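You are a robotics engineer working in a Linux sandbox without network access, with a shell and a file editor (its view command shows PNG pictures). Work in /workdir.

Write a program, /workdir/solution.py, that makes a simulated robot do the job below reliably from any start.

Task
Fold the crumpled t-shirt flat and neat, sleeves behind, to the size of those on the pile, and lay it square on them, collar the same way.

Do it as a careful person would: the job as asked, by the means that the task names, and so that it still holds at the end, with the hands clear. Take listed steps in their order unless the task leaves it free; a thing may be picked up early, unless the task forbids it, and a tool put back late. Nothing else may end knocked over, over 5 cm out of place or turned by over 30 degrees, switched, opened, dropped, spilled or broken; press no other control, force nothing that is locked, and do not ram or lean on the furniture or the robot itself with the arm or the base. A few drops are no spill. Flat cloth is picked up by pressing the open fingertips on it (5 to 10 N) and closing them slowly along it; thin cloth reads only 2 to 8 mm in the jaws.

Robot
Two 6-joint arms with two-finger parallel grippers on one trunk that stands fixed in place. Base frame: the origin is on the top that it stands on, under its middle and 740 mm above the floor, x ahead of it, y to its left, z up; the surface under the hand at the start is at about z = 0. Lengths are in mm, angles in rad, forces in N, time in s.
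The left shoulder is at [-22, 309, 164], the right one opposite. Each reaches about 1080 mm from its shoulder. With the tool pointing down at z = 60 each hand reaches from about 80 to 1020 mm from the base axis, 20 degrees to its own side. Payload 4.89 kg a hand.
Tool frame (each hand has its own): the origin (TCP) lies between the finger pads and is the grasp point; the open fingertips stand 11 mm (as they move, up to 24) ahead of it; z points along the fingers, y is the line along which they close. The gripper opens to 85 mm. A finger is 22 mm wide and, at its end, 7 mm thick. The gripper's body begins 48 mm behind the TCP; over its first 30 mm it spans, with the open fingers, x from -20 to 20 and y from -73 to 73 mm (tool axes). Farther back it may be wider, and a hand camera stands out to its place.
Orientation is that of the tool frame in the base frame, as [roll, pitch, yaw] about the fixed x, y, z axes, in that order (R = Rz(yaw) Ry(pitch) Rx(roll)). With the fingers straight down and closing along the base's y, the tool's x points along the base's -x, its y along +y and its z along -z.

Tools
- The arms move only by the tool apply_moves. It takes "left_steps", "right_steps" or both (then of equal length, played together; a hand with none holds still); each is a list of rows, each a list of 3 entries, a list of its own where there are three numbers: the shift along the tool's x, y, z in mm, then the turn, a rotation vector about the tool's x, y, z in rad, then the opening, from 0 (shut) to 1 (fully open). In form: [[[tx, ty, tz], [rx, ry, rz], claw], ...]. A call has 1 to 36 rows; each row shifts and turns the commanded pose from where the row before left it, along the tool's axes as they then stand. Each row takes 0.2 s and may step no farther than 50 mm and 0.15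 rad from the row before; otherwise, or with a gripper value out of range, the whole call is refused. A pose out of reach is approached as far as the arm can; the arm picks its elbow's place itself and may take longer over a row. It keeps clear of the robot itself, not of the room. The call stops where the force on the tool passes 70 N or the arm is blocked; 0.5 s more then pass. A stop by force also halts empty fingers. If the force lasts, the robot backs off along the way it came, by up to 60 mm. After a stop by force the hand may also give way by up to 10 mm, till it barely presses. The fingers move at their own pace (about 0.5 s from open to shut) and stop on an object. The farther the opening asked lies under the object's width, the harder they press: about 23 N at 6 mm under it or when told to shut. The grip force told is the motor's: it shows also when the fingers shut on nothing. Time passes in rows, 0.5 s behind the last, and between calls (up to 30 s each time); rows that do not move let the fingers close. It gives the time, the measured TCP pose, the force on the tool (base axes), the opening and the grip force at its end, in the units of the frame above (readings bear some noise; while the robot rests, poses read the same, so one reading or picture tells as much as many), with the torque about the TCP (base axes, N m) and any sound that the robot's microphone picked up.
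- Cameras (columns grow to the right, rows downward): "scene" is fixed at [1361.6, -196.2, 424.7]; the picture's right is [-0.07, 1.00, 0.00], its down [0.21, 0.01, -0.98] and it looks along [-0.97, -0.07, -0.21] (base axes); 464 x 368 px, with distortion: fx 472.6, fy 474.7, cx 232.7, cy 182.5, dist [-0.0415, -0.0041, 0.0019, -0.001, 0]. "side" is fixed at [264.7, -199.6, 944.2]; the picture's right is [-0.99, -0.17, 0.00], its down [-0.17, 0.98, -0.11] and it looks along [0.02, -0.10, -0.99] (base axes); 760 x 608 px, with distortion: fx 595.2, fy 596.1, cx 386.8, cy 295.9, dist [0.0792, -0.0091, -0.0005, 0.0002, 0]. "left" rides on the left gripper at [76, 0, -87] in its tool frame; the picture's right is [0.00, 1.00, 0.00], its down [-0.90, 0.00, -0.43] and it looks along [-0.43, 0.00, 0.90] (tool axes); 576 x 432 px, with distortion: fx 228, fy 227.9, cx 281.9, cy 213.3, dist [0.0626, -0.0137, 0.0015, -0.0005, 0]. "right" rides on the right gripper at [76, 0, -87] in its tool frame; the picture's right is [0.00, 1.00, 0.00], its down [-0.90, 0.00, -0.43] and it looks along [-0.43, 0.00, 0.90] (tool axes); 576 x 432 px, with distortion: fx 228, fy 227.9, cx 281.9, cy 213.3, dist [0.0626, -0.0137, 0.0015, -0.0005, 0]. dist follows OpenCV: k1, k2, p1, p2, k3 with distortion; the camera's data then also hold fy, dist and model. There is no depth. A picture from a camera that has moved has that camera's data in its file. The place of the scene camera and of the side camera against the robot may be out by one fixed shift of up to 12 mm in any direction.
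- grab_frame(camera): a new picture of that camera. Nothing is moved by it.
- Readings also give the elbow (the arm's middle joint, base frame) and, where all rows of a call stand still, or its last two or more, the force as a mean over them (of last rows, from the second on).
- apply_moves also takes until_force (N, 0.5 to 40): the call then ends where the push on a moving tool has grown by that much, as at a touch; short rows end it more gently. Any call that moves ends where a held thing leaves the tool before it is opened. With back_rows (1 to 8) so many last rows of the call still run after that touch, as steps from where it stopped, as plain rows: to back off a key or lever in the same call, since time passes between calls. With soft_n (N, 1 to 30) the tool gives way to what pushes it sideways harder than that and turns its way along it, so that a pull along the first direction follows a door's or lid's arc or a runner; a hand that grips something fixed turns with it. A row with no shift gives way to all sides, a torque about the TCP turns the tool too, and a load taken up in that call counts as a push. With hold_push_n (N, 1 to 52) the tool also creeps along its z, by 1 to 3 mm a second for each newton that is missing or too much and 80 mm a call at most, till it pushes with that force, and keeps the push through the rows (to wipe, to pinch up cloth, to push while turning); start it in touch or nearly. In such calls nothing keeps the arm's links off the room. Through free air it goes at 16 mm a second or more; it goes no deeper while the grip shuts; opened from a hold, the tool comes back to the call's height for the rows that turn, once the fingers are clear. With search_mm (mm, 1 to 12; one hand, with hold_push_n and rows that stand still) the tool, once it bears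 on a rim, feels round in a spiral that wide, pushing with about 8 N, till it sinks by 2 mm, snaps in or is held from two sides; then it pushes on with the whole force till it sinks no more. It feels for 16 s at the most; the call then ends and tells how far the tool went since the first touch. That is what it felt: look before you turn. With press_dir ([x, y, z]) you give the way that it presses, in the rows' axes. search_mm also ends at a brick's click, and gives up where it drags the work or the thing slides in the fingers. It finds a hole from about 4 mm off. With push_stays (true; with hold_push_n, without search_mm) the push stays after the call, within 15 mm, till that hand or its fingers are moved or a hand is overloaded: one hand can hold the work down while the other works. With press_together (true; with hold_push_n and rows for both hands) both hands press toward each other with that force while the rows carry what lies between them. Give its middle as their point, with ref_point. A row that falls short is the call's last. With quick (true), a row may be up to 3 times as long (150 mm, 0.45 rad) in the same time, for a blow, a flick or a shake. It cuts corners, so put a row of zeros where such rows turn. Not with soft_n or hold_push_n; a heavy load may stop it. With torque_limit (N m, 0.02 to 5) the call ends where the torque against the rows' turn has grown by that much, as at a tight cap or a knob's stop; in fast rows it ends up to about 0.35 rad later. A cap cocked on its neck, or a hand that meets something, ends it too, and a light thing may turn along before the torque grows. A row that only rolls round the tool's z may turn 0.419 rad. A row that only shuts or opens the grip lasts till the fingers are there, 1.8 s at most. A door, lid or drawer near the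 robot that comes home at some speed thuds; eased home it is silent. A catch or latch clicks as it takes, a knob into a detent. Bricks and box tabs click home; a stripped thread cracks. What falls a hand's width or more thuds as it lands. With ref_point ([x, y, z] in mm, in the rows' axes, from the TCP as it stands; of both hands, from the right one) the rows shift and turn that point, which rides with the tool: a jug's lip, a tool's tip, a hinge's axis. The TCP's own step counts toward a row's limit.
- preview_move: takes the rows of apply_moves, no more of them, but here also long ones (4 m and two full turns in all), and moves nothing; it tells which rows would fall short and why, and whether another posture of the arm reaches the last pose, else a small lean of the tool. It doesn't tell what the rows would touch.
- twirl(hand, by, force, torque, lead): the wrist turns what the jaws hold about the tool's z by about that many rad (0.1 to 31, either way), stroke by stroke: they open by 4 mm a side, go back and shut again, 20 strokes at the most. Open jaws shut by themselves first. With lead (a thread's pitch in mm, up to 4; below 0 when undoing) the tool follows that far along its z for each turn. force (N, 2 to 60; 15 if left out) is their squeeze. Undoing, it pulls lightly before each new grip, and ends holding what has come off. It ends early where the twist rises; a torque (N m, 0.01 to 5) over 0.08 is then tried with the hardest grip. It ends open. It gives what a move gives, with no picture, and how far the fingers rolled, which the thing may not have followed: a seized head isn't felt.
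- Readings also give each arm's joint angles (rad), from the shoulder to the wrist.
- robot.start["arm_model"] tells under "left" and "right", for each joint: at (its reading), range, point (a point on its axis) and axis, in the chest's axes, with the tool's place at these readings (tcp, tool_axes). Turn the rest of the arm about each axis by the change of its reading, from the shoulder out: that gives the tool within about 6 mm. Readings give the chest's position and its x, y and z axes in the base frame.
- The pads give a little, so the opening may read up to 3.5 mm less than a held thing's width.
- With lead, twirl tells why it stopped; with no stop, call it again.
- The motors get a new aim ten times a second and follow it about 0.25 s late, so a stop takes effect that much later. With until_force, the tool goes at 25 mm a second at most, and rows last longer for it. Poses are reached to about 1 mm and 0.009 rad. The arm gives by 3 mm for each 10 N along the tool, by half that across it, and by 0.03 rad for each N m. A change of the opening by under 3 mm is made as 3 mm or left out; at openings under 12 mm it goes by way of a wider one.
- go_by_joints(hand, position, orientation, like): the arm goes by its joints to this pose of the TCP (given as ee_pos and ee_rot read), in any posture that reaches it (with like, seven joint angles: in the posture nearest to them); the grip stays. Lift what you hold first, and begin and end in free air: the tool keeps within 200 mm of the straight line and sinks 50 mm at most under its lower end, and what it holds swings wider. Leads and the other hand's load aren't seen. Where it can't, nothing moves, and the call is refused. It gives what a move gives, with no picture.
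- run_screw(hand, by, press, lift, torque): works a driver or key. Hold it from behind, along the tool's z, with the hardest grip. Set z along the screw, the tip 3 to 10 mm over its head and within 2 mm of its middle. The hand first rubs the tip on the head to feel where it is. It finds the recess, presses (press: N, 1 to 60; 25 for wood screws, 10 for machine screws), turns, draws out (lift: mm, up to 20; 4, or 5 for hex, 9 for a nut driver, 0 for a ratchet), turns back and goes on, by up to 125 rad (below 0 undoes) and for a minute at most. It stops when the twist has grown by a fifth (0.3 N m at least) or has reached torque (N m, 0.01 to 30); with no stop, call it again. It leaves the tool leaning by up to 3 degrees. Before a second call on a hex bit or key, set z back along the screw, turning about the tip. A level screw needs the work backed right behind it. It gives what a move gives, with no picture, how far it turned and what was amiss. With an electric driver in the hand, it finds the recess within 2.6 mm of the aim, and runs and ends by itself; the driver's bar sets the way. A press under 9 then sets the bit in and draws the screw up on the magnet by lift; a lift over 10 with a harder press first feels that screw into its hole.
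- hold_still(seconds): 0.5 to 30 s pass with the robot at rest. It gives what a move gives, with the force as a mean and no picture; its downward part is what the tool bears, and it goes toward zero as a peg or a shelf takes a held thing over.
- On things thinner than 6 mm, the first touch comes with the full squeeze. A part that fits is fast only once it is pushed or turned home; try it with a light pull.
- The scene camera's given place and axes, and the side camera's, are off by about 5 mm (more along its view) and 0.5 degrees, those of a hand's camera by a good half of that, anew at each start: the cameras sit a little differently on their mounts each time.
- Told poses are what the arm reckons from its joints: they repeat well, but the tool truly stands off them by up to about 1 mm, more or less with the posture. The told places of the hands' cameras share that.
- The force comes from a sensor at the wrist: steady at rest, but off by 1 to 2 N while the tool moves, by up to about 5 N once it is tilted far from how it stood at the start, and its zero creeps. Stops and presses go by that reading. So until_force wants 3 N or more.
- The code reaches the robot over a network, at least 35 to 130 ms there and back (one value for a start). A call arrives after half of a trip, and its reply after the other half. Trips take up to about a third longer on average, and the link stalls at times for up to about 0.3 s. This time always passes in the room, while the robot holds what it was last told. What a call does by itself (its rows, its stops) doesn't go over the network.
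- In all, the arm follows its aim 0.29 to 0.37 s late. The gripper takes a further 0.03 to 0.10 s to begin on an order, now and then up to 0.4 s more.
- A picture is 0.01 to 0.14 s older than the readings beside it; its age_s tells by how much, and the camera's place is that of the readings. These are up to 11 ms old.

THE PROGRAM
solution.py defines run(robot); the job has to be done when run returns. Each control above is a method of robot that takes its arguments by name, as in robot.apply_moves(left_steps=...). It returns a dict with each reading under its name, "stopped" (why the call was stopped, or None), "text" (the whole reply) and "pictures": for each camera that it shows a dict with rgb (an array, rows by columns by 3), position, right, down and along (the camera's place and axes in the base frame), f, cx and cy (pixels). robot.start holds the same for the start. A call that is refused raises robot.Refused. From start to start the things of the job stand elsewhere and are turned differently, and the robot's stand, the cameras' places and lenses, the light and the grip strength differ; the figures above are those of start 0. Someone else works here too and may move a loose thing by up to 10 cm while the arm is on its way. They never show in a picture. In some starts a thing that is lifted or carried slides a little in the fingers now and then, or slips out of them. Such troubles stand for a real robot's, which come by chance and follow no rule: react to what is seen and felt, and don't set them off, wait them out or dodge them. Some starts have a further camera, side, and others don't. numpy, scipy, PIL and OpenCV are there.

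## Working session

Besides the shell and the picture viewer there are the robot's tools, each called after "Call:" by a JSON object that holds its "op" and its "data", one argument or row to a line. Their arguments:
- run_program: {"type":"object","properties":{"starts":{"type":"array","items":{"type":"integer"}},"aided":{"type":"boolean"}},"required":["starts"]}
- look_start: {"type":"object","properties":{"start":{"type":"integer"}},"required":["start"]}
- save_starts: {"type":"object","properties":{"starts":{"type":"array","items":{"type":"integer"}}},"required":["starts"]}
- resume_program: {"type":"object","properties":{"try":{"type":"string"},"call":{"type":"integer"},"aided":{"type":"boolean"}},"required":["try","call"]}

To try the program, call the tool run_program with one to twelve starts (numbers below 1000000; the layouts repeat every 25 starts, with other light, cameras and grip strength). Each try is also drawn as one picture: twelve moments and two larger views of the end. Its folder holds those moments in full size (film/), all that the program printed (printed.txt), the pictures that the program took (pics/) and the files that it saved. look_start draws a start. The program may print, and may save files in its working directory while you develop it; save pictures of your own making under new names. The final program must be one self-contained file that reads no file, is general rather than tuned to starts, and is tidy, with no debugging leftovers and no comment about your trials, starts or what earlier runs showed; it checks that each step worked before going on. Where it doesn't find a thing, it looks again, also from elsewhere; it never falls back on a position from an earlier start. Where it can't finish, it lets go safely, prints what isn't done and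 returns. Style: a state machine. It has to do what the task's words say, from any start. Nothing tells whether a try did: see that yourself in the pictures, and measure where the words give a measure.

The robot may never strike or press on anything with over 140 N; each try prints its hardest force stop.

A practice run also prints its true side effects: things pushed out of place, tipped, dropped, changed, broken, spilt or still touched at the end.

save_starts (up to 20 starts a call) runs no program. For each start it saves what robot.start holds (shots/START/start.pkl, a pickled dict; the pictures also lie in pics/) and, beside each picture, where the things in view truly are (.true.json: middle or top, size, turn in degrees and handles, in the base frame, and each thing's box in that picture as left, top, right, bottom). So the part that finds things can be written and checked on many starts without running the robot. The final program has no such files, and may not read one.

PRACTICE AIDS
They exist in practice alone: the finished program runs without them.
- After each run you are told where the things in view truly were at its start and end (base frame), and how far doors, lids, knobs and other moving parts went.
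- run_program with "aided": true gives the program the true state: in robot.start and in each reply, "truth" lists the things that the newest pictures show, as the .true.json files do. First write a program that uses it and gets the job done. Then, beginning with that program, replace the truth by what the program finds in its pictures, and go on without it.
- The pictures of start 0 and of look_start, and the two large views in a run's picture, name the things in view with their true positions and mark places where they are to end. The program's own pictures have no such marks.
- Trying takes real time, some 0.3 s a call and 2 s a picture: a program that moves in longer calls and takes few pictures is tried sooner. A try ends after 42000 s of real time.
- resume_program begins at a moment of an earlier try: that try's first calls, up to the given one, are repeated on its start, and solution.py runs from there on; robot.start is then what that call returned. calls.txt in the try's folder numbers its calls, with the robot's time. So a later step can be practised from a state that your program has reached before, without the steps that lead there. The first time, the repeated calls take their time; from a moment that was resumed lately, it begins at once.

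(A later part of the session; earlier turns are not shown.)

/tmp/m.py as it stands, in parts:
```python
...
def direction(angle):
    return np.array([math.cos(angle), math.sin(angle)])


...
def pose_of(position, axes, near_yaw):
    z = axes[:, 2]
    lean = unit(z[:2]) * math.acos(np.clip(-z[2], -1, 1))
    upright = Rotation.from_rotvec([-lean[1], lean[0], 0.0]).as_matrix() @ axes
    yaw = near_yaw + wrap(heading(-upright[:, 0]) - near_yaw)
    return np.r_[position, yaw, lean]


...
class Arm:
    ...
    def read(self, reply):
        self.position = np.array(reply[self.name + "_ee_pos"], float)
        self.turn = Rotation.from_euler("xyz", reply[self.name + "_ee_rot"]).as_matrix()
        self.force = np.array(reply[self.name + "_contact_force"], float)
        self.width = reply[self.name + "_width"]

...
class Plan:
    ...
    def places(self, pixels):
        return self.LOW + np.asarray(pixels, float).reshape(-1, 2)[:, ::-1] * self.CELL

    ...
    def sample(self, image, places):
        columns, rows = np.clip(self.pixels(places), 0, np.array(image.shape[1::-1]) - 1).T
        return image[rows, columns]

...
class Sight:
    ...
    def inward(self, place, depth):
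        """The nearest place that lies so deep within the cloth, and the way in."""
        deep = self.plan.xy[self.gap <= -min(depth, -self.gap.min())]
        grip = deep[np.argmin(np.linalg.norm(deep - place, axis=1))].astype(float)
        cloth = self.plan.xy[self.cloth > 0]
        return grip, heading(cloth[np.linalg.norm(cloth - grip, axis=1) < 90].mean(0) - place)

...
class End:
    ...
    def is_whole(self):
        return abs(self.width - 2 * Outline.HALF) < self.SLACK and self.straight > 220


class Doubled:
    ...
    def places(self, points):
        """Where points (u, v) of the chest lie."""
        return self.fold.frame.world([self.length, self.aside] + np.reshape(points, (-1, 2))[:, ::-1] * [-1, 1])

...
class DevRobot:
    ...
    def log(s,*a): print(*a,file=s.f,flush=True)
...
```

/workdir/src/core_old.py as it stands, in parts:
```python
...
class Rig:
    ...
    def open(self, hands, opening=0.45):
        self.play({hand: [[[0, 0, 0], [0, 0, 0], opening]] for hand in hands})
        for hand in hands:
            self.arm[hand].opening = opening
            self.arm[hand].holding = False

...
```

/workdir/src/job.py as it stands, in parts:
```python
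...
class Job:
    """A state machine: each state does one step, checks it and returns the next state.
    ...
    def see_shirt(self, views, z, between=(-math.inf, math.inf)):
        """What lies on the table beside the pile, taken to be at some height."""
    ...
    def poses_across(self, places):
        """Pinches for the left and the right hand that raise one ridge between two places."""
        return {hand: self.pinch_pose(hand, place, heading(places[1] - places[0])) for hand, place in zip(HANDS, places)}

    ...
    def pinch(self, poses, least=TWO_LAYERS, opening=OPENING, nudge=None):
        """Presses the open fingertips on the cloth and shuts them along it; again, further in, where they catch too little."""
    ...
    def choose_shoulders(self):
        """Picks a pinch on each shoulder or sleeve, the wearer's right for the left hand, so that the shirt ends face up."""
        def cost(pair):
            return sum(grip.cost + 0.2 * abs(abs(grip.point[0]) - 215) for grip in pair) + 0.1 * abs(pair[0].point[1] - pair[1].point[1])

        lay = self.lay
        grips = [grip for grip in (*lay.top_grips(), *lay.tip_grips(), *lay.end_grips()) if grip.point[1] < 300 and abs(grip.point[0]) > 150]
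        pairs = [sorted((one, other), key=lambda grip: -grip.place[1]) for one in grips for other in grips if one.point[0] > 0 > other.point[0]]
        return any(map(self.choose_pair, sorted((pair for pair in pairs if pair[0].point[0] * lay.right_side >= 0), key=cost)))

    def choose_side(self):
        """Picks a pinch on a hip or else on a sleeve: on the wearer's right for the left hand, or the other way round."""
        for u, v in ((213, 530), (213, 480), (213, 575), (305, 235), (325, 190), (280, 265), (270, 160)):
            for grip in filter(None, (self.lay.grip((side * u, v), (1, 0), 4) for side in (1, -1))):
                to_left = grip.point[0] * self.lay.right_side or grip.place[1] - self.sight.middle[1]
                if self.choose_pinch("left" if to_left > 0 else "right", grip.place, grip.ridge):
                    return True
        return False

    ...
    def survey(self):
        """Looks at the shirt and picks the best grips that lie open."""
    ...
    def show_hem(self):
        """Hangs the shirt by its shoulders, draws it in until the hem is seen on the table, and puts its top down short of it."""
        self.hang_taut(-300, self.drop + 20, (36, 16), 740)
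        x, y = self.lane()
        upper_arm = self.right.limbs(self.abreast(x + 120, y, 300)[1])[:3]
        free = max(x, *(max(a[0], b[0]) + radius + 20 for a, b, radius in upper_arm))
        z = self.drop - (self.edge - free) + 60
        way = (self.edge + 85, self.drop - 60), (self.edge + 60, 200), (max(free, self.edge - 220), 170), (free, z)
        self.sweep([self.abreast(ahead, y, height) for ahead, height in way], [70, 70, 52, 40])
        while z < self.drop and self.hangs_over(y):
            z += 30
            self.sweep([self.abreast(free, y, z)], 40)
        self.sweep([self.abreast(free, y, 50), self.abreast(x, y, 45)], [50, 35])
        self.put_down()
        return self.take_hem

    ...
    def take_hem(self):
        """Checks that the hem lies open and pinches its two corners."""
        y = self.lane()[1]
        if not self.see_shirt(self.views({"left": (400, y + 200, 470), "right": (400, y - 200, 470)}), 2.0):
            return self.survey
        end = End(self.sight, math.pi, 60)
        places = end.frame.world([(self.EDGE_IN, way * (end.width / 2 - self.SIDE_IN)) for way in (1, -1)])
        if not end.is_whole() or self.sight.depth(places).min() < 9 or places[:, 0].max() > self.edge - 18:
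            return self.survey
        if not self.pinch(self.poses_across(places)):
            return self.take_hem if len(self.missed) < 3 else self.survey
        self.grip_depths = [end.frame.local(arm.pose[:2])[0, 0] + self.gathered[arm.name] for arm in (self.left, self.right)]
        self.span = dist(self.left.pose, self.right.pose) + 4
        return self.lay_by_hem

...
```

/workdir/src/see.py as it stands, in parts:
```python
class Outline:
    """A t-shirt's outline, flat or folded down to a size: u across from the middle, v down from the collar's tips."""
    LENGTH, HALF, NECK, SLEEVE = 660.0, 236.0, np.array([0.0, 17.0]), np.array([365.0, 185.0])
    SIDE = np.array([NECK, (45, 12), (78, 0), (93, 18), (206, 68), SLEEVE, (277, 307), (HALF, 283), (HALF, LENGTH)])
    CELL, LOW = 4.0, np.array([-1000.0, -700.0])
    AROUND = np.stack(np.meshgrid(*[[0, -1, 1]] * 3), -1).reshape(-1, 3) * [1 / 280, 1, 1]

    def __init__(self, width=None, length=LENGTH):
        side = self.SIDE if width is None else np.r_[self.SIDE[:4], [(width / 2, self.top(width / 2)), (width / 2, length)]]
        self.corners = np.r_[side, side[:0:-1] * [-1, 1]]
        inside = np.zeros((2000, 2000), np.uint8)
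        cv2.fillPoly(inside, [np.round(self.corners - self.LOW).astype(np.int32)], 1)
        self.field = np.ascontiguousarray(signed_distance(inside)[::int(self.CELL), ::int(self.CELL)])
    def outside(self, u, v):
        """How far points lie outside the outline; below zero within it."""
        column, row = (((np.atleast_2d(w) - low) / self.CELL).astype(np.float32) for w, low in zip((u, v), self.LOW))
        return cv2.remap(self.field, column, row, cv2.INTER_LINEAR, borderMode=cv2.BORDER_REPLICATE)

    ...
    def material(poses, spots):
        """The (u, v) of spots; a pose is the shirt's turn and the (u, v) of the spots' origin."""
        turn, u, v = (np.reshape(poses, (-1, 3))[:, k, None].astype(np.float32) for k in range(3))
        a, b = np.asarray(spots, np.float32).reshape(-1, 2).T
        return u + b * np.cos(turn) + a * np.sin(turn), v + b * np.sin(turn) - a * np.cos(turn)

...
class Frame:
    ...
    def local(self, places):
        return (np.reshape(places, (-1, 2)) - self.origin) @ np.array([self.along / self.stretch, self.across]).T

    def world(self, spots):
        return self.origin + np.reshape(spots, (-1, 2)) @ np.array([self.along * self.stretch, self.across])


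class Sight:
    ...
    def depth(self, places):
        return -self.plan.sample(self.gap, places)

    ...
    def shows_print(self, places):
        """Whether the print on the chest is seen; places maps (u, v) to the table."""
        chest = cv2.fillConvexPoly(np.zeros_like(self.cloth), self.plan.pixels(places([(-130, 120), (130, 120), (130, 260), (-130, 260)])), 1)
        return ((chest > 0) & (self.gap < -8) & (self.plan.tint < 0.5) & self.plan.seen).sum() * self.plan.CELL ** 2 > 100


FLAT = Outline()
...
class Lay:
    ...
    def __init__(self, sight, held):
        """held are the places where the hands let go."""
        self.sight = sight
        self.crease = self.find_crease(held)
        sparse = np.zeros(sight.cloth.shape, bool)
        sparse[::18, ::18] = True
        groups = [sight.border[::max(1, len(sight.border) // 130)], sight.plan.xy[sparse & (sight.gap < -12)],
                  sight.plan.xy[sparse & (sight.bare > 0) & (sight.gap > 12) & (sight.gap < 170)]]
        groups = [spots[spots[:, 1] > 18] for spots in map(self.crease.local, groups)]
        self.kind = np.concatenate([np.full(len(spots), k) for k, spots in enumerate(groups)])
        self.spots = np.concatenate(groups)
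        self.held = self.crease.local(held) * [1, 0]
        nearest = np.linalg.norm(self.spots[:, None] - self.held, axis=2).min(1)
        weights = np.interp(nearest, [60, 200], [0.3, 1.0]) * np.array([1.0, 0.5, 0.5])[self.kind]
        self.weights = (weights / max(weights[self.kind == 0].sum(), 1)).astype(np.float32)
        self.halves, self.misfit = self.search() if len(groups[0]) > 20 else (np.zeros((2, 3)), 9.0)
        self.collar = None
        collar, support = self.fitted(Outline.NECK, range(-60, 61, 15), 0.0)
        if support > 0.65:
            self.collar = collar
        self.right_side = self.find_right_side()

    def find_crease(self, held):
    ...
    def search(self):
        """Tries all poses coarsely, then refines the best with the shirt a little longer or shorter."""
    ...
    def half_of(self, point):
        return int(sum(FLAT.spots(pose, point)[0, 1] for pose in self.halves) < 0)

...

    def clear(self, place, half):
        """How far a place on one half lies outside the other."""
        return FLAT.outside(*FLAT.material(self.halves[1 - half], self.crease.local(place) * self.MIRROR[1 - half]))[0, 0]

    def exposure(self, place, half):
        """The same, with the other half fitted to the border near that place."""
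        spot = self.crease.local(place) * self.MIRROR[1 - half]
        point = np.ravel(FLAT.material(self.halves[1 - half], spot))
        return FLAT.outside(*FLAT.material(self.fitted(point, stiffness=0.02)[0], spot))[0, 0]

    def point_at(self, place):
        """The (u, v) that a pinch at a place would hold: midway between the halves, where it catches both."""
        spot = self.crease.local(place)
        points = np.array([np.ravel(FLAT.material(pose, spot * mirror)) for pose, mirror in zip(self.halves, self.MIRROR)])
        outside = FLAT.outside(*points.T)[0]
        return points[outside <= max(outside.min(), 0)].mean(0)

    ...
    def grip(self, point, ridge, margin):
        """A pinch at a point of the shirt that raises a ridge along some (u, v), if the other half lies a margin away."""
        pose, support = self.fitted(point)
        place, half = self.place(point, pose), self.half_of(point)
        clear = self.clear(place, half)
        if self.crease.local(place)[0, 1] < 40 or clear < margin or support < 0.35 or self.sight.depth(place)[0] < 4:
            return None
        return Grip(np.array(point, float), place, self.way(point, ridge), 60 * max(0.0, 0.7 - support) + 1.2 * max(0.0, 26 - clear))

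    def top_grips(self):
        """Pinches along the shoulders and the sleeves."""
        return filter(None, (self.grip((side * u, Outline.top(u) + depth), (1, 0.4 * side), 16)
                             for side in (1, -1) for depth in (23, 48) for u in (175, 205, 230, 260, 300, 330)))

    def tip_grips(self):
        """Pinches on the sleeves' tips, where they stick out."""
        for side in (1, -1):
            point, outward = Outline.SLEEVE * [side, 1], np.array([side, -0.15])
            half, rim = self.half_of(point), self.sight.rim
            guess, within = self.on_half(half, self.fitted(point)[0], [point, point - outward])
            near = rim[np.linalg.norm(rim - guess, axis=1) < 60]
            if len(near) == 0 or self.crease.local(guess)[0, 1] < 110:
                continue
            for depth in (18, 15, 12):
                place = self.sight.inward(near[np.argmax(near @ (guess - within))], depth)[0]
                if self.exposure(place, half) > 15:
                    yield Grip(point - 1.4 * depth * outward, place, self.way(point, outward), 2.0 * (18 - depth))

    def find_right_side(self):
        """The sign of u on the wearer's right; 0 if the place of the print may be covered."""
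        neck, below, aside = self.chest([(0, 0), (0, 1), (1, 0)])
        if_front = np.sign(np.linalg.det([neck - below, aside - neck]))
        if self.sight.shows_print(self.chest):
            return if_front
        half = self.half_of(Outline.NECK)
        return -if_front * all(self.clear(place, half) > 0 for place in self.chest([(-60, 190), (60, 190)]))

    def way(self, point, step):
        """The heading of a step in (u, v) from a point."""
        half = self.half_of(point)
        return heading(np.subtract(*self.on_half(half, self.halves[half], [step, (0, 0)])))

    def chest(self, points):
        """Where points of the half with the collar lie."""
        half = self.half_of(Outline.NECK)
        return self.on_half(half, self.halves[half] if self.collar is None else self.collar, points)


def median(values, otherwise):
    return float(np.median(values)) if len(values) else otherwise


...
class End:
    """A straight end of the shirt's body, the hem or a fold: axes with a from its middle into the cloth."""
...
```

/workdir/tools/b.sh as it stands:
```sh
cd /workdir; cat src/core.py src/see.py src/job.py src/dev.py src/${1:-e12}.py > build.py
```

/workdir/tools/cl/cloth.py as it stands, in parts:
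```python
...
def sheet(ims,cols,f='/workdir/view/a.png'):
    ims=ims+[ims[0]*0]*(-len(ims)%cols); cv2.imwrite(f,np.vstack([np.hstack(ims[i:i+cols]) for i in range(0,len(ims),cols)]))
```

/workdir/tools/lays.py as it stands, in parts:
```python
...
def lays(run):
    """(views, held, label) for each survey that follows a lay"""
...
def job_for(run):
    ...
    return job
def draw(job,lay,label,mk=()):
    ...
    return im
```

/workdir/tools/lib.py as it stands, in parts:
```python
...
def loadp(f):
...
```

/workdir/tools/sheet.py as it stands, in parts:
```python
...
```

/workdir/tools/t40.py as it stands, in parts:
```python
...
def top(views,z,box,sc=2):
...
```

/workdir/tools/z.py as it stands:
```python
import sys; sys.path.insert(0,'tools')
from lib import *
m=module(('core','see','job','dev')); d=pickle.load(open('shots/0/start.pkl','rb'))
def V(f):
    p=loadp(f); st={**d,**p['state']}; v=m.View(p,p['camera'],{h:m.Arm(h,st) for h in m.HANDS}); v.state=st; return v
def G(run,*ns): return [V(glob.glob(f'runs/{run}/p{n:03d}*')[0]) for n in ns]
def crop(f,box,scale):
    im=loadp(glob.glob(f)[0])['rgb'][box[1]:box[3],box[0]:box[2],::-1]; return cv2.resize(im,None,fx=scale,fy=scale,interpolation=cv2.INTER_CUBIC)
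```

```bash
cd /workdir; python3 - <<'E'
p='src/see.py'; s=open(p).read()
a=s.index('    def find_right_side(self):'); b=s.index('    def way(self, point, step):')
s=s[:a]+'''    def find_right_side(self):
        """The sign of u on the wearer's right, by the print or else the neckline; 0 if both may be covered."""
        neck, below, aside = self.chest([(0, 0), (0, 1), (1, 0)])
        if_front = np.sign(np.linalg.det([neck - below, aside - neck]))
        return if_front if self.chest_on_top else if_front * self.neckline()

    def neckline(self):
        """1 if the front's deep, darker neckband shows, -1 if it is plainly missing, 0 if its place is covered."""
        angles, plan = np.linspace(-1.15, 1.15, 41), self.sight.plan
        arcs = np.array([self.chest(np.c_[np.sin(angles), np.cos(angles)] * (Outline.BAND + out)) for out in (-4, 0, 4, 20, 24, 28)])
        bare = (np.array([self.clear(arc, self.half_of(Outline.NECK)) for arc in arcs]) > 5).all(0)
        if self.collar is None or bare.sum() < 5:
            return 0
        light = plan.sample(plan.colour, arcs).sum(1).reshape(2, 3, -1).sum(1) + 1e-3
        return 1 if np.median((light[1] / light[0])[bare]) > 1.03 else -1

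'''+s[b:]
s=s.replace('''    def clear(self, place, half):
        """How far a place on one half lies outside the other."""
        return FLAT.outside(*FLAT.material(self.halves[1 - half], self.crease.local(place) * self.MIRROR[1 - half]))[0, 0]
''','''    def clear(self, places, half):
        """How far places on one half lie outside the other."""
        return FLAT.outside(*FLAT.material(self.halves[1 - half], self.crease.local(places) * self.MIRROR[1 - half]))[0]
''')
s=s.replace("clear = self.clear(place, half)\n","clear = self.clear(place, half)[0]\n")
s=s.replace('''        self.right_side = self.find_right_side()
''','''        self.chest_on_top = sight.shows_print(self.chest)
        self.right_side = self.find_right_side()
''')
s=s.replace('''    LENGTH, HALF, NECK, SLEEVE = 660.0, 236.0, np.array([0.0, 17.0]), np.array([365.0, 185.0])
''','''    LENGTH, HALF, NECK, SLEEVE = 660.0, 236.0, np.array([0.0, 17.0]), np.array([365.0, 185.0])
    BAND = np.array([78.0, 97.0])
''')
s=s.replace("if self.exposure(place, half) > 15:","if self.exposure(place, half) > (15 if self.chest_on_top else 30):")
open(p,'w').write(s)
p='src/job.py'; s=open(p).read()
s=s.replace("pair[0].point[0] * lay.right_side >= 0","pair[0].point[0] * lay.right_side > 0")
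s=s.replace('''        """Picks a pinch on a hip or else on a sleeve: on the wearer's right for the left hand, or the other way round."""
        for u, v in ((213, 530), (213, 480), (213, 575), (305, 235), (325, 190), (280, 265), (270, 160)):
            for grip in filter(None, (self.lay.grip((side * u, v), (1, 0), 4) for side in (1, -1))):
''','''        """Picks a pinch on a hip or a corner of the hem: on the wearer's right for the left hand, or the other way round."""
        for v in (575, 530, 630, 480):
            for grip in filter(None, (self.lay.grip((side * 213, v), (1, 0), 4) for side in (1, -1))):
''')
open(p,'w').write(s)
E
cat > tools/t53.py <<'E'
exec(open('tools/lays.py').read())
import ast
ims=[]
for run in sys.argv[1:]:
    job=job_for(run); log=open(f'runs/{run}/log.txt').read()
    for k,(pics,ends,lab) in enumerate(lays(run)):
        vs=G(run,*pics)
        for a in job.rig.arm.values(): a.read(vs[-1].state); a.pose=m.pose_of(a.position,a.turn,0.)
        job.views=lambda p:vs; job.held=ends; job.missed=[]
        cs=m.Job.choose_side; used=[]
        def f(): used.append(cs(job)); return used[-1]
        job.choose_side=f
        nxt=job.survey().__name__; lay=job.lay
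        t=ast.literal_eval(re.search(r'pic %d \w+ survey (.*)'%pics[-1],log)[1])[0]
        mk=[(n,c,(0,255,255)) for n,c in zip(['HR','HL','SL','SR'],t)]
        for h,p in job.poses.items():
            mk.append((h[0],p,(255,255,255))); e=m.direction(p[3]+m.QUARTER)*20; mk.append(([p[:2]-e,p[:2]+e],(0,255,255)))
        txt=f'{run[-2:]}.{k} {nxt[:6]} {used} m{lay.misfit:.2f} rs{lay.right_side:.0f} top{int(lay.chest_on_top)}'
        print(txt,{h:(p[:2].round().tolist(),lay.point_at(p[:2]).round().tolist()) for h,p in job.poses.items()},flush=True)
        if nxt!='take_shoulders' or not lay.chest_on_top: ims.append(draw(job,lay,txt,mk))
cv2.imwrite('view/a.png',sheet(ims,4,480))
E
time python3 tools/t53.py $(ls runs | grep -E '^02[234]') 2>&1 | cut -c1-200
```

```text
63.0 take_s [] m0.38 rs1 top1 {'left': ([192.0, -98.0], [304.0, 178.0]), 'right': ([486.0, -550.0], [-340.0, 180.0])}
63.1 draw_o [] m0.73 rs1 top1 {'right': ([526.0, -392.0], [214.0, 631.0])}
64.0 draw_o [True] m0.26 rs1 top1 {'left': ([474.0, -387.0], [213.0, 574.0])}
64.1 draw_o [] m0.57 rs0 top0 {'right': ([422.0, -398.0], [39.0, 355.0])}
65.0 take_s [] m0.25 rs1 top1 {'left': ([180.0, -54.0], [325.0, 176.0]), 'right': ([483.0, -541.0], [-330.0, 185.0])}
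65.1 draw_o [False] m0.23 rs-0 top0 {'right': ([466.0, -400.0], [265.0, 134.0])}
66.0 take_s [] m0.38 rs1 top1 {'left': ([176.0, -118.0], [309.0, 171.0]), 'right': ([496.0, -564.0], [-345.0, 178.0])}
68.0 take_s [] m0.31 rs1 top1 {'left': ([142.0, -96.0], [262.0, 127.0]), 'right': ([494.0, -545.0], [-339.0, 168.0])}
68.1 draw_o [] m0.59 rs1 top1 {'right': ([528.0, -468.0], [201.0, 695.0])}
69.0 take_s [] m0.28 rs1 top1 {'left': ([217.0, -38.0], [340.0, 163.0]), 'right': ([484.0, -532.0], [-338.0, 176.0])}
69.1 draw_o [True] m0.29 rs0 top0 {'left': ([492.0, -327.0], [-231.0, 630.0])}
70.0 draw_o [True] m0.37 rs1 top1 {'right': ([262.0, -835.0], [-209.0, 626.0])}
70.1 draw_o [True] m0.35 rs0 top0 {'left': ([458.0, -382.0], [-196.0, 631.0])}
71.0 take_s [] m0.26 rs1 top1 {'left': ([186.0, -106.0], [247.0, 147.0]), 'right': ([488.0, -523.0], [-302.0, 160.0])}
71.1 draw_o [True] m0.35 rs-0 top0 {'right': ([474.0, -263.0], [213.0, 575.0])}
72.0 take_s [] m0.31 rs1 top1 {'left': ([207.0, -52.0], [341.0, 162.0]), 'right': ([476.0, -546.0], [-345.0, 173.0])}
72.1 draw_o [False] m0.18 rs1 top1 {'right': ([474.0, -418.0], [24.0, 365.0])}
73.0 take_s [] m0.23 rs-1 top1 {'left': ([234.0, -18.0], [-319.0, 150.0]), 'right': ([462.0, -534.0], [345.0, 187.0])}
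73.1 take_s [] m0.42 rs-1 top1 {'left': ([263.0, -21.0], [-223.0, 112.0]), 'right': ([403.0, -265.0], [230.0, 109.0])}
74.0 take_s [] m0.34 rs1 top0 {'left': ([272.0, -166.0], [176.0, 68.0]), 'right': ([410.0, -676.0], [-340.0, 181.0])}
74.1 draw_o [False] m0.23 rs-1 top0 {'right': ([490.0, -394.0], [51.0, 348.0])}
75.0 take_s [] m0.25 rs1 top1 {'left': ([174.0, -6.0], [256.0, 142.0]), 'right': ([461.0, -470.0], [-334.0, 183.0])}
75.1 take_s [] m0.27 rs1 top1 {'left': ([214.0, -77.0], [209.0, 91.0]), 'right': ([487.0, -340.0], [-177.0, 74.0])}
76.0 take_s [] m0.31 rs1 top1 {'left': ([178.0, 27.0], [330.0, 157.0]), 'right': ([478.0, -476.0], [-345.0, 176.0])}
76.1 draw_o [True] m0.40 rs0 top0 {'left': ([495.0, -217.0], [-213.0, 631.0])}
77.0 take_s [] m0.24 rs1 top1 {'left': ([256.0, -55.0], [176.0, 73.0]), 'right': ([485.0, -429.0], [-259.0, 129.0])}
78.0 draw_o [True] m0.44 rs1 top1 {'left': ([490.0, -372.0], [212.0, 628.0])}
79.0 take_s [] m0.30 rs-1 top1 {'left': ([192.0, 26.0], [-308.0, 172.0]), 'right': ([454.0, -470.0], [339.0, 186.0])}
80.0 take_s [] m0.26 rs1 top1 {'left': ([225.0, -44.0], [196.0, 83.0]), 'right': ([464.0, -440.0], [-259.0, 129.0])}
81.0 draw_o [True] m0.29 rs-1 top1 {'left': ([494.0, -355.0], [-213.0, 630.0])}
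83.0 take_s [] m0.33 rs1 top1 {'left': ([176.0, 6.0], [332.0, 192.0]), 'right': ([472.0, -476.0], [-342.0, 181.0])}
84.0 take_s [] m0.26 rs1 top1 {'left': ([176.0, 2.0], [328.0, 164.0]), 'right': ([464.0, -484.0], [-348.0, 170.0])}
85.0 take_s [] m0.23 rs1 top1 {'left': ([174.0, 10.0], [272.0, 136.0]), 'right': ([470.0, -447.0], [-303.0, 160.0])}
85.1 take_s [] m0.20 rs1 top1 {'left': ([176.0, 40.0], [296.0, 166.0]), 'right': ([480.0, -331.0], [-231.0, 135.0])}
85.2 draw_o [True] m0.19 rs-0 top0 {'right': ([471.0, -536.0], [213.0, 575.0])}
86.0 take_s [] m0.28 rs1 top1 {'left': ([194.0, -10.0], [246.0, 120.0]), 'right': ([470.0, -466.0], [-347.0, 172.0])}
87.0 take_s [] m0.29 rs1 top1 {'left': ([172.0, 30.0], [313.0, 166.0]), 'right': ([475.0, -446.0], [-300.0, 160.0])}
88.0 take_s [] m0.31 rs1 top0 {'left': ([175.0, 42.0], [339.0, 157.0]), 'right': ([399.0, -540.0], [-345.0, 198.0])}
88.1 draw_o [True] m0.25 rs-0 top0 {'right': ([466.0, -347.0], [-213.0, 585.0])}
88.2 draw_o [True] m0.21 rs-0 top0 {'right': ([160.0, -631.0], [207.0, 615.0])}
89.0 take_s [] m0.30 rs1 top1 {'left': ([194.0, -24.0], [236.0, 141.0]), 'right': ([466.0, -454.0], [-334.0, 178.0])}
90.0 take_s [] m0.23 rs1 top1 {'left': ([190.0, 10.0], [258.0, 121.0]), 'right': ([466.0, -474.0], [-345.0, 178.0])}
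91.0 take_s [] m0.28 rs1 top1 {'left': ([202.0, -2.0], [252.0, 126.0]), 'right': ([478.0, -450.0], [-343.0, 175.0])}
91.1 take_s [] m0.18 rs1 top1 {'left': ([325.0, -22.0], [179.0, 74.0]), 'right': ([530.0, -421.0], [-269.0, 144.0])}
92.0 take_s [] m0.31 rs1 top1 {'left': ([180.0, 8.0], [252.0, 113.0]), 'right': ([488.0, -450.0], [-347.0, 166.0])}
93.0 draw_o [True] m0.29 rs1 top1 {'left': ([466.0, -320.0], [211.0, 576.0])}
93.1 draw_o [] m0.69 rs0 top0 {'right': ([426.0, -228.0], [-306.0, 218.0])}
93.2 take_s [] m0.26 rs-1 top1 {'left': ([291.0, 4.0], [-197.0, 83.0]), 'right': ([491.0, -406.0], [250.0, 174.0])}
94.0 take_s [] m0.22 rs-1 top1 {'left': ([186.0, 44.0], [-304.0, 160.0]), 'right': ([464.0, -452.0], [341.0, 185.0])}
95.0 take_s [] m0.34 rs1 top1 {'left': ([175.0, 27.0], [345.0, 157.0]), 'right': ([476.0, -496.0], [-345.0, 178.0])}
96.0 take_s [] m0.25 rs1 top1 {'left': ([180.0, -12.0], [266.0, 152.0]), 'right': ([477.0, -460.0], [-302.0, 163.0])}
97.0 draw_o [True] m0.22 rs-0 top0 {'right': ([526.0, -383.0], [-217.0, 570.0])}
97.1 draw_o [True] m0.25 rs1 top0 {'left': ([496.0, -373.0], [213.0, 631.0])}
97.2 draw_o [] m0.55 rs1 top0 {'right': ([428.0, -308.0], [21.0, 352.0])}
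97.3 draw_o [False] m0.22 rs1 top0 {'right': ([524.0, -340.0], [-223.0, 110.0])}
98.0 take_s [] m0.34 rs1 top1 {'left': ([178.0, -16.0], [309.0, 171.0]), 'right': ([479.0, -472.0], [-338.0, 175.0])}
99.0 take_s [] m0.23 rs1 top1 {'left': ([198.0, 34.0], [330.0, 163.0]), 'right': ([480.0, -462.0], [-342.0, 178.0])}
real	1m3.954s
user	1m23.963s
sys	0m3.341s
```

View /workdir/view/a.png

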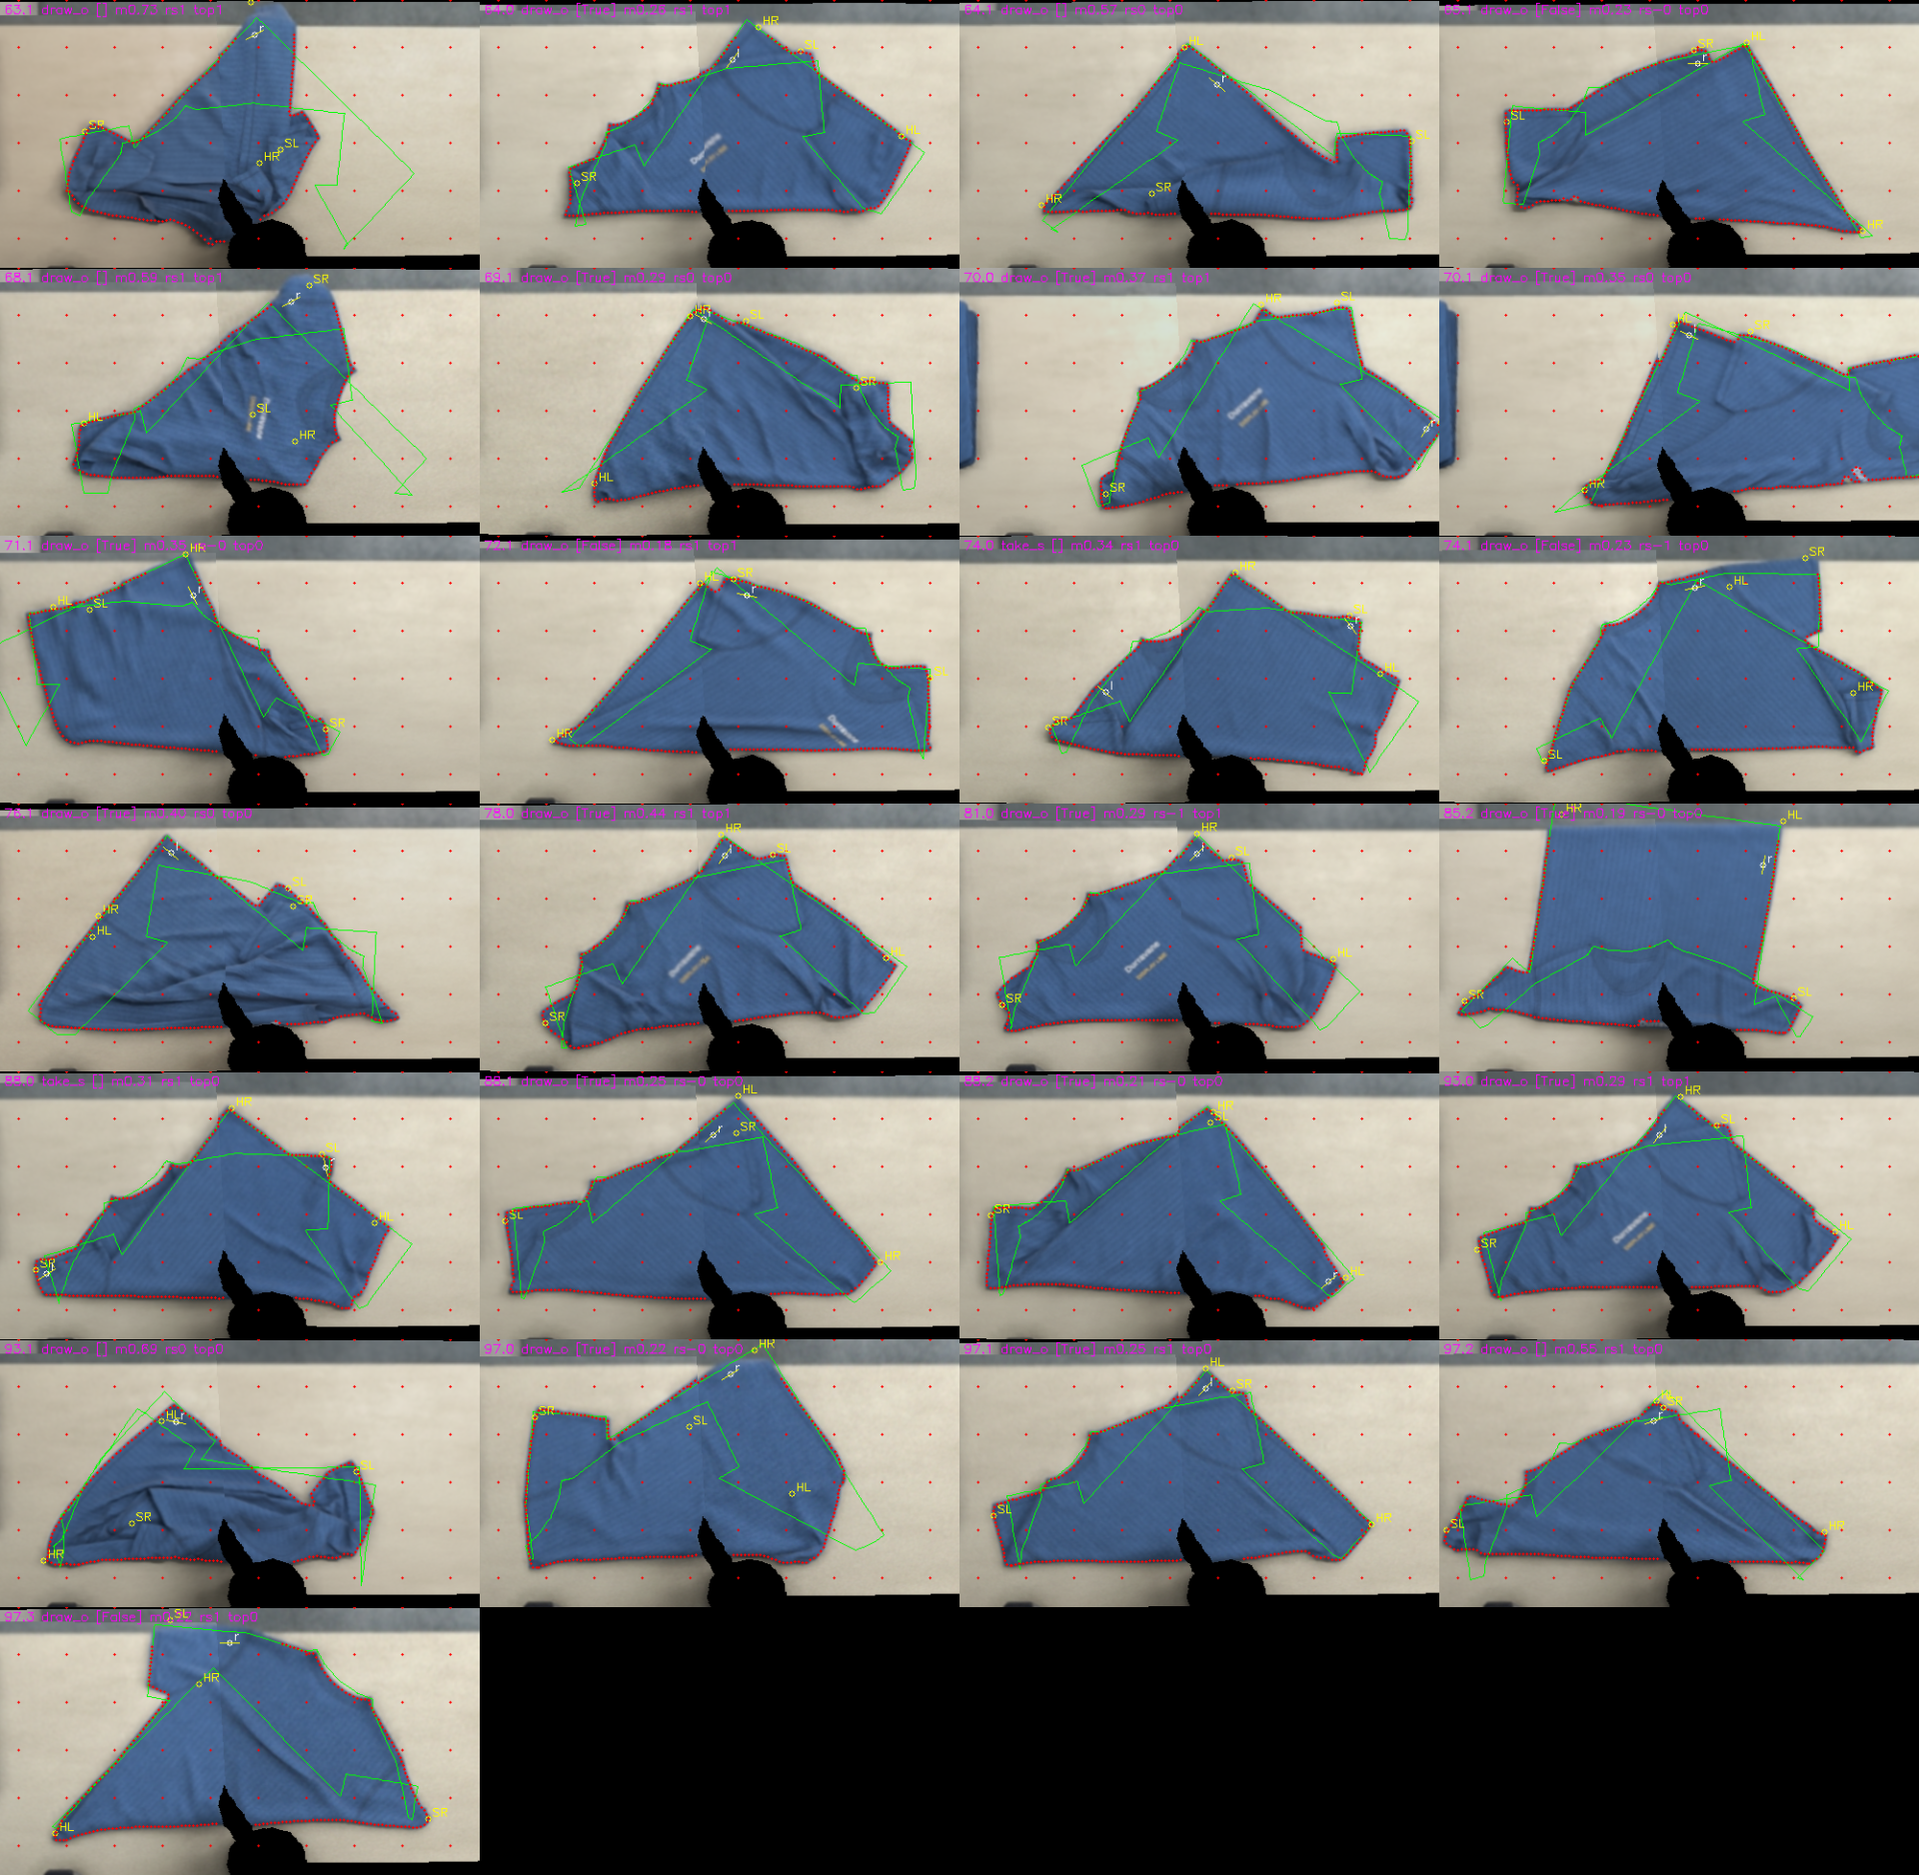

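```bash
cd /workdir; python3 - <<'E'
p='src/see.py'; s=open(p).read()
s=s.replace('''        self.chest_on_top = sight.shows_print(self.chest)
        self.right_side = self.find_right_side()
''','''        printed = sight.shows_print(self.chest)
        self.right_side = self.find_right_side(printed)
        self.margin = 15.0 if printed else 32.0
''')
s=s.replace("def find_right_side(self):","def find_right_side(self, printed):")
s=s.replace("return if_front if self.chest_on_top else","return if_front if printed else")
s=s.replace("if self.exposure(place, half) > (15 if self.chest_on_top else 30):","if self.exposure(place, half) > self.margin:")
s=s.replace("(1, 0.4 * side), 16)","(1, 0.4 * side), self.margin)")
open(p,'w').write(s)
p='src/job.py'; s=open(p).read()
s=s.replace('''        """Picks a pinch on a hip or a corner of the hem: on the wearer's right for the left hand, or the other way round."""
        for v in (575, 530, 630, 480):
            for grip in filter(None, (self.lay.grip((side * 213, v), (1, 0), 4) for side in (1, -1))):
''','''        """Picks a pinch on a hip, the hem or a sleeve: on the wearer's right for the left hand, or the other way round."""
        for u, v in ((213, 530), (213, 575), (213, 480), (213, 630), (305, 235), (325, 190), (280, 265), (270, 160)):
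            for grip in filter(None, (self.lay.grip((side * u, v), (1, 0), 4) for side in (1, -1))):
''')
open(p,'w').write(s)
E
sed -i 's/top{int(lay.chest_on_top)}/mg{lay.margin:.0f}/; s/not lay.chest_on_top/lay.margin>20/' tools/t53.py
python3 tools/t53.py 022_start65 022_start72 022_start74 024_start88 024_start97 021_start49 021_start53 021_start56 021_start60 020_start49 020_start39 020_start37 2>&1 | cut -c1-200
cat > tools/t54.py <<'E'
exec(open('tools/lays.py').read())
for run in sorted(os.listdir('runs')):
    if run[:3] not in('023','024'): continue
    log=open(f'runs/{run}/log.txt').read()
    job=job_for(run)
    for a,b,lab in re.findall(r'pic (\d+) left take_hem.*\n.*pic (\d+) right take_hem(?:.*\n)*?   \d+ t=\S+ (take_hem>\w+)',log):
        job.see_shirt(G(run,int(a),int(b)),2.0); e=m.End(job.sight,math.pi,60)
        pl=e.frame.world([(21,w*(e.width/2-19)) for w in(1,-1)]) if np.isfinite(e.width) else np.zeros((2,2))
        print(run,lab,'w %.0f st %.0f'%(e.width,e.straight),job.sight.depth(pl).round(),pl.round().tolist())
    for blk in re.findall(r'-- show_hem(?:.*\n)*?-- ',log):
        z=re.findall(r'show_hem n=\d+ +L\[(\S+) \S+ (\S+)\]',blk); print('    ',' '.join(f'{x}/{h}' for x,h in z[-9:-2]),'hang',z[0][1])
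E
python3 tools/t54.py
```

```text
65.0 take_s [] m0.25 rs1 mg15 {'left': ([180.0, -54.0], [325.0, 176.0]), 'right': ([483.0, -541.0], [-330.0, 185.0])}
65.1 draw_o [True] m0.23 rs-0 mg32 {'left': ([349.0, -82.0], [-307.0, 228.0])}
72.0 take_s [] m0.31 rs1 mg15 {'left': ([207.0, -52.0], [341.0, 162.0]), 'right': ([476.0, -546.0], [-345.0, 173.0])}
72.1 draw_o [True] m0.18 rs1 mg15 {'right': ([292.0, -770.0], [-325.0, 190.0])}
74.0 take_s [] m0.34 rs1 mg32 {'left': ([190.0, -72.0], [342.0, 184.0]), 'right': ([410.0, -676.0], [-340.0, 181.0])}
74.1 draw_o [False] m0.23 rs-1 mg32 {'right': ([490.0, -394.0], [51.0, 348.0])}
88.0 draw_o [True] m0.31 rs1 mg32 {'left': ([436.0, -309.0], [212.0, 575.0])}
88.1 draw_o [True] m0.25 rs-0 mg32 {'right': ([466.0, -347.0], [-213.0, 585.0])}
88.2 draw_o [True] m0.21 rs-0 mg32 {'right': ([160.0, -631.0], [207.0, 615.0])}
97.0 draw_o [True] m0.22 rs-0 mg32 {'right': ([501.0, -344.0], [-217.0, 524.0])}
97.1 draw_o [True] m0.25 rs1 mg32 {'left': ([496.0, -373.0], [213.0, 631.0])}
97.2 draw_o [] m0.55 rs1 mg32 {'right': ([428.0, -308.0], [21.0, 352.0])}
97.3 draw_o [True] m0.22 rs1 mg32 {'right': ([491.0, -195.0], [-309.0, 231.0])}
Traceback (most recent call last):
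  File "/workdir/tools/t53.py", line 5, in <module>
    job=job_for(run); log=open(f'runs/{run}/log.txt').read()
  File "<string>", line 17, in job_for
  File "<string>", line 6, in G
IndexError: list index out of range
023_start75 take_hem>lay_by_hem w 474 st 456 [17. 15.] [[334.0, 43.0], [385.0, -390.0]]
     420/621 420/621 422/621 422/621 591/620 180/429 hang 621
023_start77 take_hem>lay_by_hem w 475 st 472 [20. 17.] [[433.0, 6.0], [382.0, -429.0]]
     430/602 431/603 433/601 600/601 184/399 hang 602
023_start80 take_hem>lay_by_hem w 482 st 486 [19. 19.] [[394.0, -7.0], [383.0, -451.0]]
     426/596 427/596 429/595 429/595 596/595 174/388 hang 596
023_start83 take_hem>lay_by_hem w 476 st 436 [11. 20.] [[453.0, -27.0], [457.0, -465.0]]
     437/510 608/512 159/239 158/278 158/319 hang 510
023_start87 take_hem>lay_by_hem w 473 st 470 [17. 19.] [[393.0, -75.0], [417.0, -509.0]]
     437/575 438/575 438/574 439/574 605/577 160/343 hang 575
024_start88 take_hem>survey w 544 st 298 [-26. -23.] [[217.0, 11.0], [273.0, -492.0]]
024_start88 take_hem>lay_by_hem w 471 st 418 [17. 11.] [[374.0, 84.0], [487.0, -333.0]]
     435/518 435/518 435/518 435/518 607/519 302/314 hang 518
     430/586 597/587 246/326 246/356 246/385 246/416 246/446 hang 587
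024_start89 take_hem>lay_by_hem w 474 st 476 [19. 19.] [[467.0, 45.0], [469.0, -391.0]]
024_start89 take_hem>lay_by_hem w 476 st 406 [17.  9.] [[429.0, -41.0], [441.0, -478.0]]
     434/538 434/538 600/541 264/299 264/329 264/358 264/389 hang 538
     603/519 294/308 295/338 294/368 294/398 294/428 294/458 hang 517
024_start90 take_hem>lay_by_hem w 475 st 482 [19. 19.] [[468.0, -22.0], [437.0, -458.0]]
     437/548 604/551 287/327 287/357 287/387 287/418 286/447 hang 548
024_start91 take_hem>lay_by_hem w 472 st 456 [16. 17.] [[482.0, -52.0], [406.0, -479.0]]
024_start91 take_hem>lay_by_hem w 465 st 418 [19.  9.] [[501.0, 0.0], [476.0, -426.0]]
     274/305 273/335 274/365 273/395 273/425 274/455 273/485 hang 546
     434/588 436/588 604/587 219/290 218/320 218/349 218/380 hang 588
024_start92 take_hem>lay_by_hem w 476 st 482 [19. 19.] [[466.0, -40.0], [449.0, -478.0]]
     610/555 290/329 290/359 290/389 290/419 290/449 289/479 hang 553
024_start93 take_hem>survey w 462 st 404 [17.  6.] [[470.0, -53.0], [436.0, -476.0]]
     431/583 431/582 597/583 234/306 234/337 234/366 234/397 hang 583
024_start94 take_hem>lay_by_hem w 475 st 480 [21. 19.] [[462.0, -37.0], [421.0, -473.0]]
     604/530 289/311 289/341 290/372 289/402 289/432 289/462 hang 528
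024_start95 take_hem>lay_by_hem w 470 st 478 [21. 20.] [[436.0, -109.0], [461.0, -541.0]]
     439/518 611/519 303/312 303/342 304/372 304/402 303/432 hang 518
024_start96 take_hem>lay_by_hem w 476 st 480 [17. 19.] [[444.0, -23.0], [456.0, -460.0]]
024_start96 take_hem>lay_by_hem w 481 st 452 [18. 13.] [[454.0, -61.0], [437.0, -503.0]]
     436/547 603/549 283/323 282/354 282/384 282/415 283/444 hang 547
     606/520 297/310 298/340 297/369 298/399 297/430 297/460 hang 518
024_start97 take_hem>lay_by_hem w 478 st 486 [21. 19.] [[457.0, 70.0], [499.0, -368.0]]
     428/588 428/588 595/588 223/303 223/334 223/364 222/393 hang 588
024_start98 take_hem>lay_by_hem w 470 st 468 [18. 19.] [[475.0, -67.0], [409.0, -494.0]]
     603/532 284/308 284/338 284/368 284/399 284/428 284/458 hang 529
024_start99 take_hem>lay_by_hem w 477 st 480 [17. 20.] [[443.0, -74.0], [466.0, -513.0]]
     442/518 613/519 302/309 302/339 302/370 302/398 303/429 hang 518
```

```bash
cd /workdir; python3 - <<'E'
p='src/job.py'; s=open(p).read()
s=s.replace("z = self.drop - (self.edge - free) + 60","z = self.drop - (self.edge - free) + 130")
s=s.replace('''        if not end.is_whole() or self.sight.depth(places).min() < 9 or places[:, 0].max() > self.edge - 18:
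            return self.survey
        if not self.pinch(self.poses_across(places)):
''','''        if not end.is_whole() or self.sight.depth(places).min() < 0 or places[:, 0].max() > self.edge - 18:
            return self.survey
        if not self.pinch(self.poses_across([self.sight.inward(place, 15)[0] for place in places])):
''')
open(p,'w').write(s)
E
python3 tools/t40.py 024_start90 024_start92 024_start94 024_start95 024_start98 024_start99 >/dev/null; cp view/a.png view/top.png
python3 - <<'E'
import sys; sys.path.insert(0,'/workdir/tools')
from z import *
ims=[]
for r in (90,92,94,95,98,99):
    p=loadp(glob.glob(f'runs/024_start{r}/p*inspect_scene*')[0])
    pos=np.array(p['position']); ax=np.array([p[k] for k in('right','down','along')]); l=ax@(np.array([400,290,50])-pos); u,v=(l[:2]/l[2]*p['f']+[p['cx'],p['cy']]).astype(int)
    im=p['rgb'][max(v-50,0):v+45,max(u-110,0):u+110,::-1]; im=cv2.resize(im,None,fx=2.8,fy=2.8,interpolation=cv2.INTER_CUBIC); ims.append(cv2.copyMakeBorder(im,0,266-im.shape[0],0,616-im.shape[1],0))
t=cv2.imread('view/top.png'); s=np.vstack([np.hstack(ims[:3]),np.hstack(ims[3:])]); t=cv2.resize(t,(s.shape[1],int(t.shape[0]*s.shape[1]/t.shape[1])))
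cv2.imwrite('view/a.png',np.vstack([t,s]))
E
```

```text
Traceback (most recent call last):
  File "<stdin>", line 7, in <module>
cv2.error: OpenCV(4.12.0) /io/opencv/modules/imgproc/src/resize.cpp:4208: error: (-215:Assertion failed) !ssize.empty() in function 'resize'
```

```bash
cd /workdir; python3 - <<'E'
import sys; sys.path.insert(0,'/workdir/tools')
from z import *
ims=[]
for r in (90,92,94,95,98,99):
    p=loadp(glob.glob(f'runs/024_start{r}/p*inspect_scene*')[0])
    pos=np.array(p['position']); ax=np.array([p[k] for k in('right','down','along')]); l=ax@(np.array([400,290,50])-pos); u,v=(l[:2]/l[2]*p['f']+[p['cx'],p['cy']]).astype(int)
    print(r,pos.round(),u,v,p['rgb'].shape)
    big=cv2.copyMakeBorder(p['rgb'],300,300,300,300,0)
    im=big[v+250:v+345,u+190:u+410,::-1]; ims.append(cv2.resize(im,(616,266),interpolation=cv2.INTER_CUBIC))
t=cv2.imread('view/top.png'); s=np.vstack([np.hstack(ims[:3]),np.hstack(ims[3:])]); t=cv2.resize(t,(s.shape[1],int(t.shape[0]*s.shape[1]/t.shape[1])))
cv2.imwrite('view/a.png',np.vstack([t,s]))
E
```

```text
90 [ 790. -772.  318.] 381 225 (368, 464, 3)
92 [1040. -354.  333.] 518 262 (368, 464, 3)
94 [   -2. -1008.   406.] 154 190 (368, 464, 3)
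95 [ 750. -700.  465.] 429 187 (368, 464, 3)
98 [ 825. -864.  358.] 344 211 (368, 464, 3)
99 [1004. -199.  427.] 669 338 (368, 464, 3)
```

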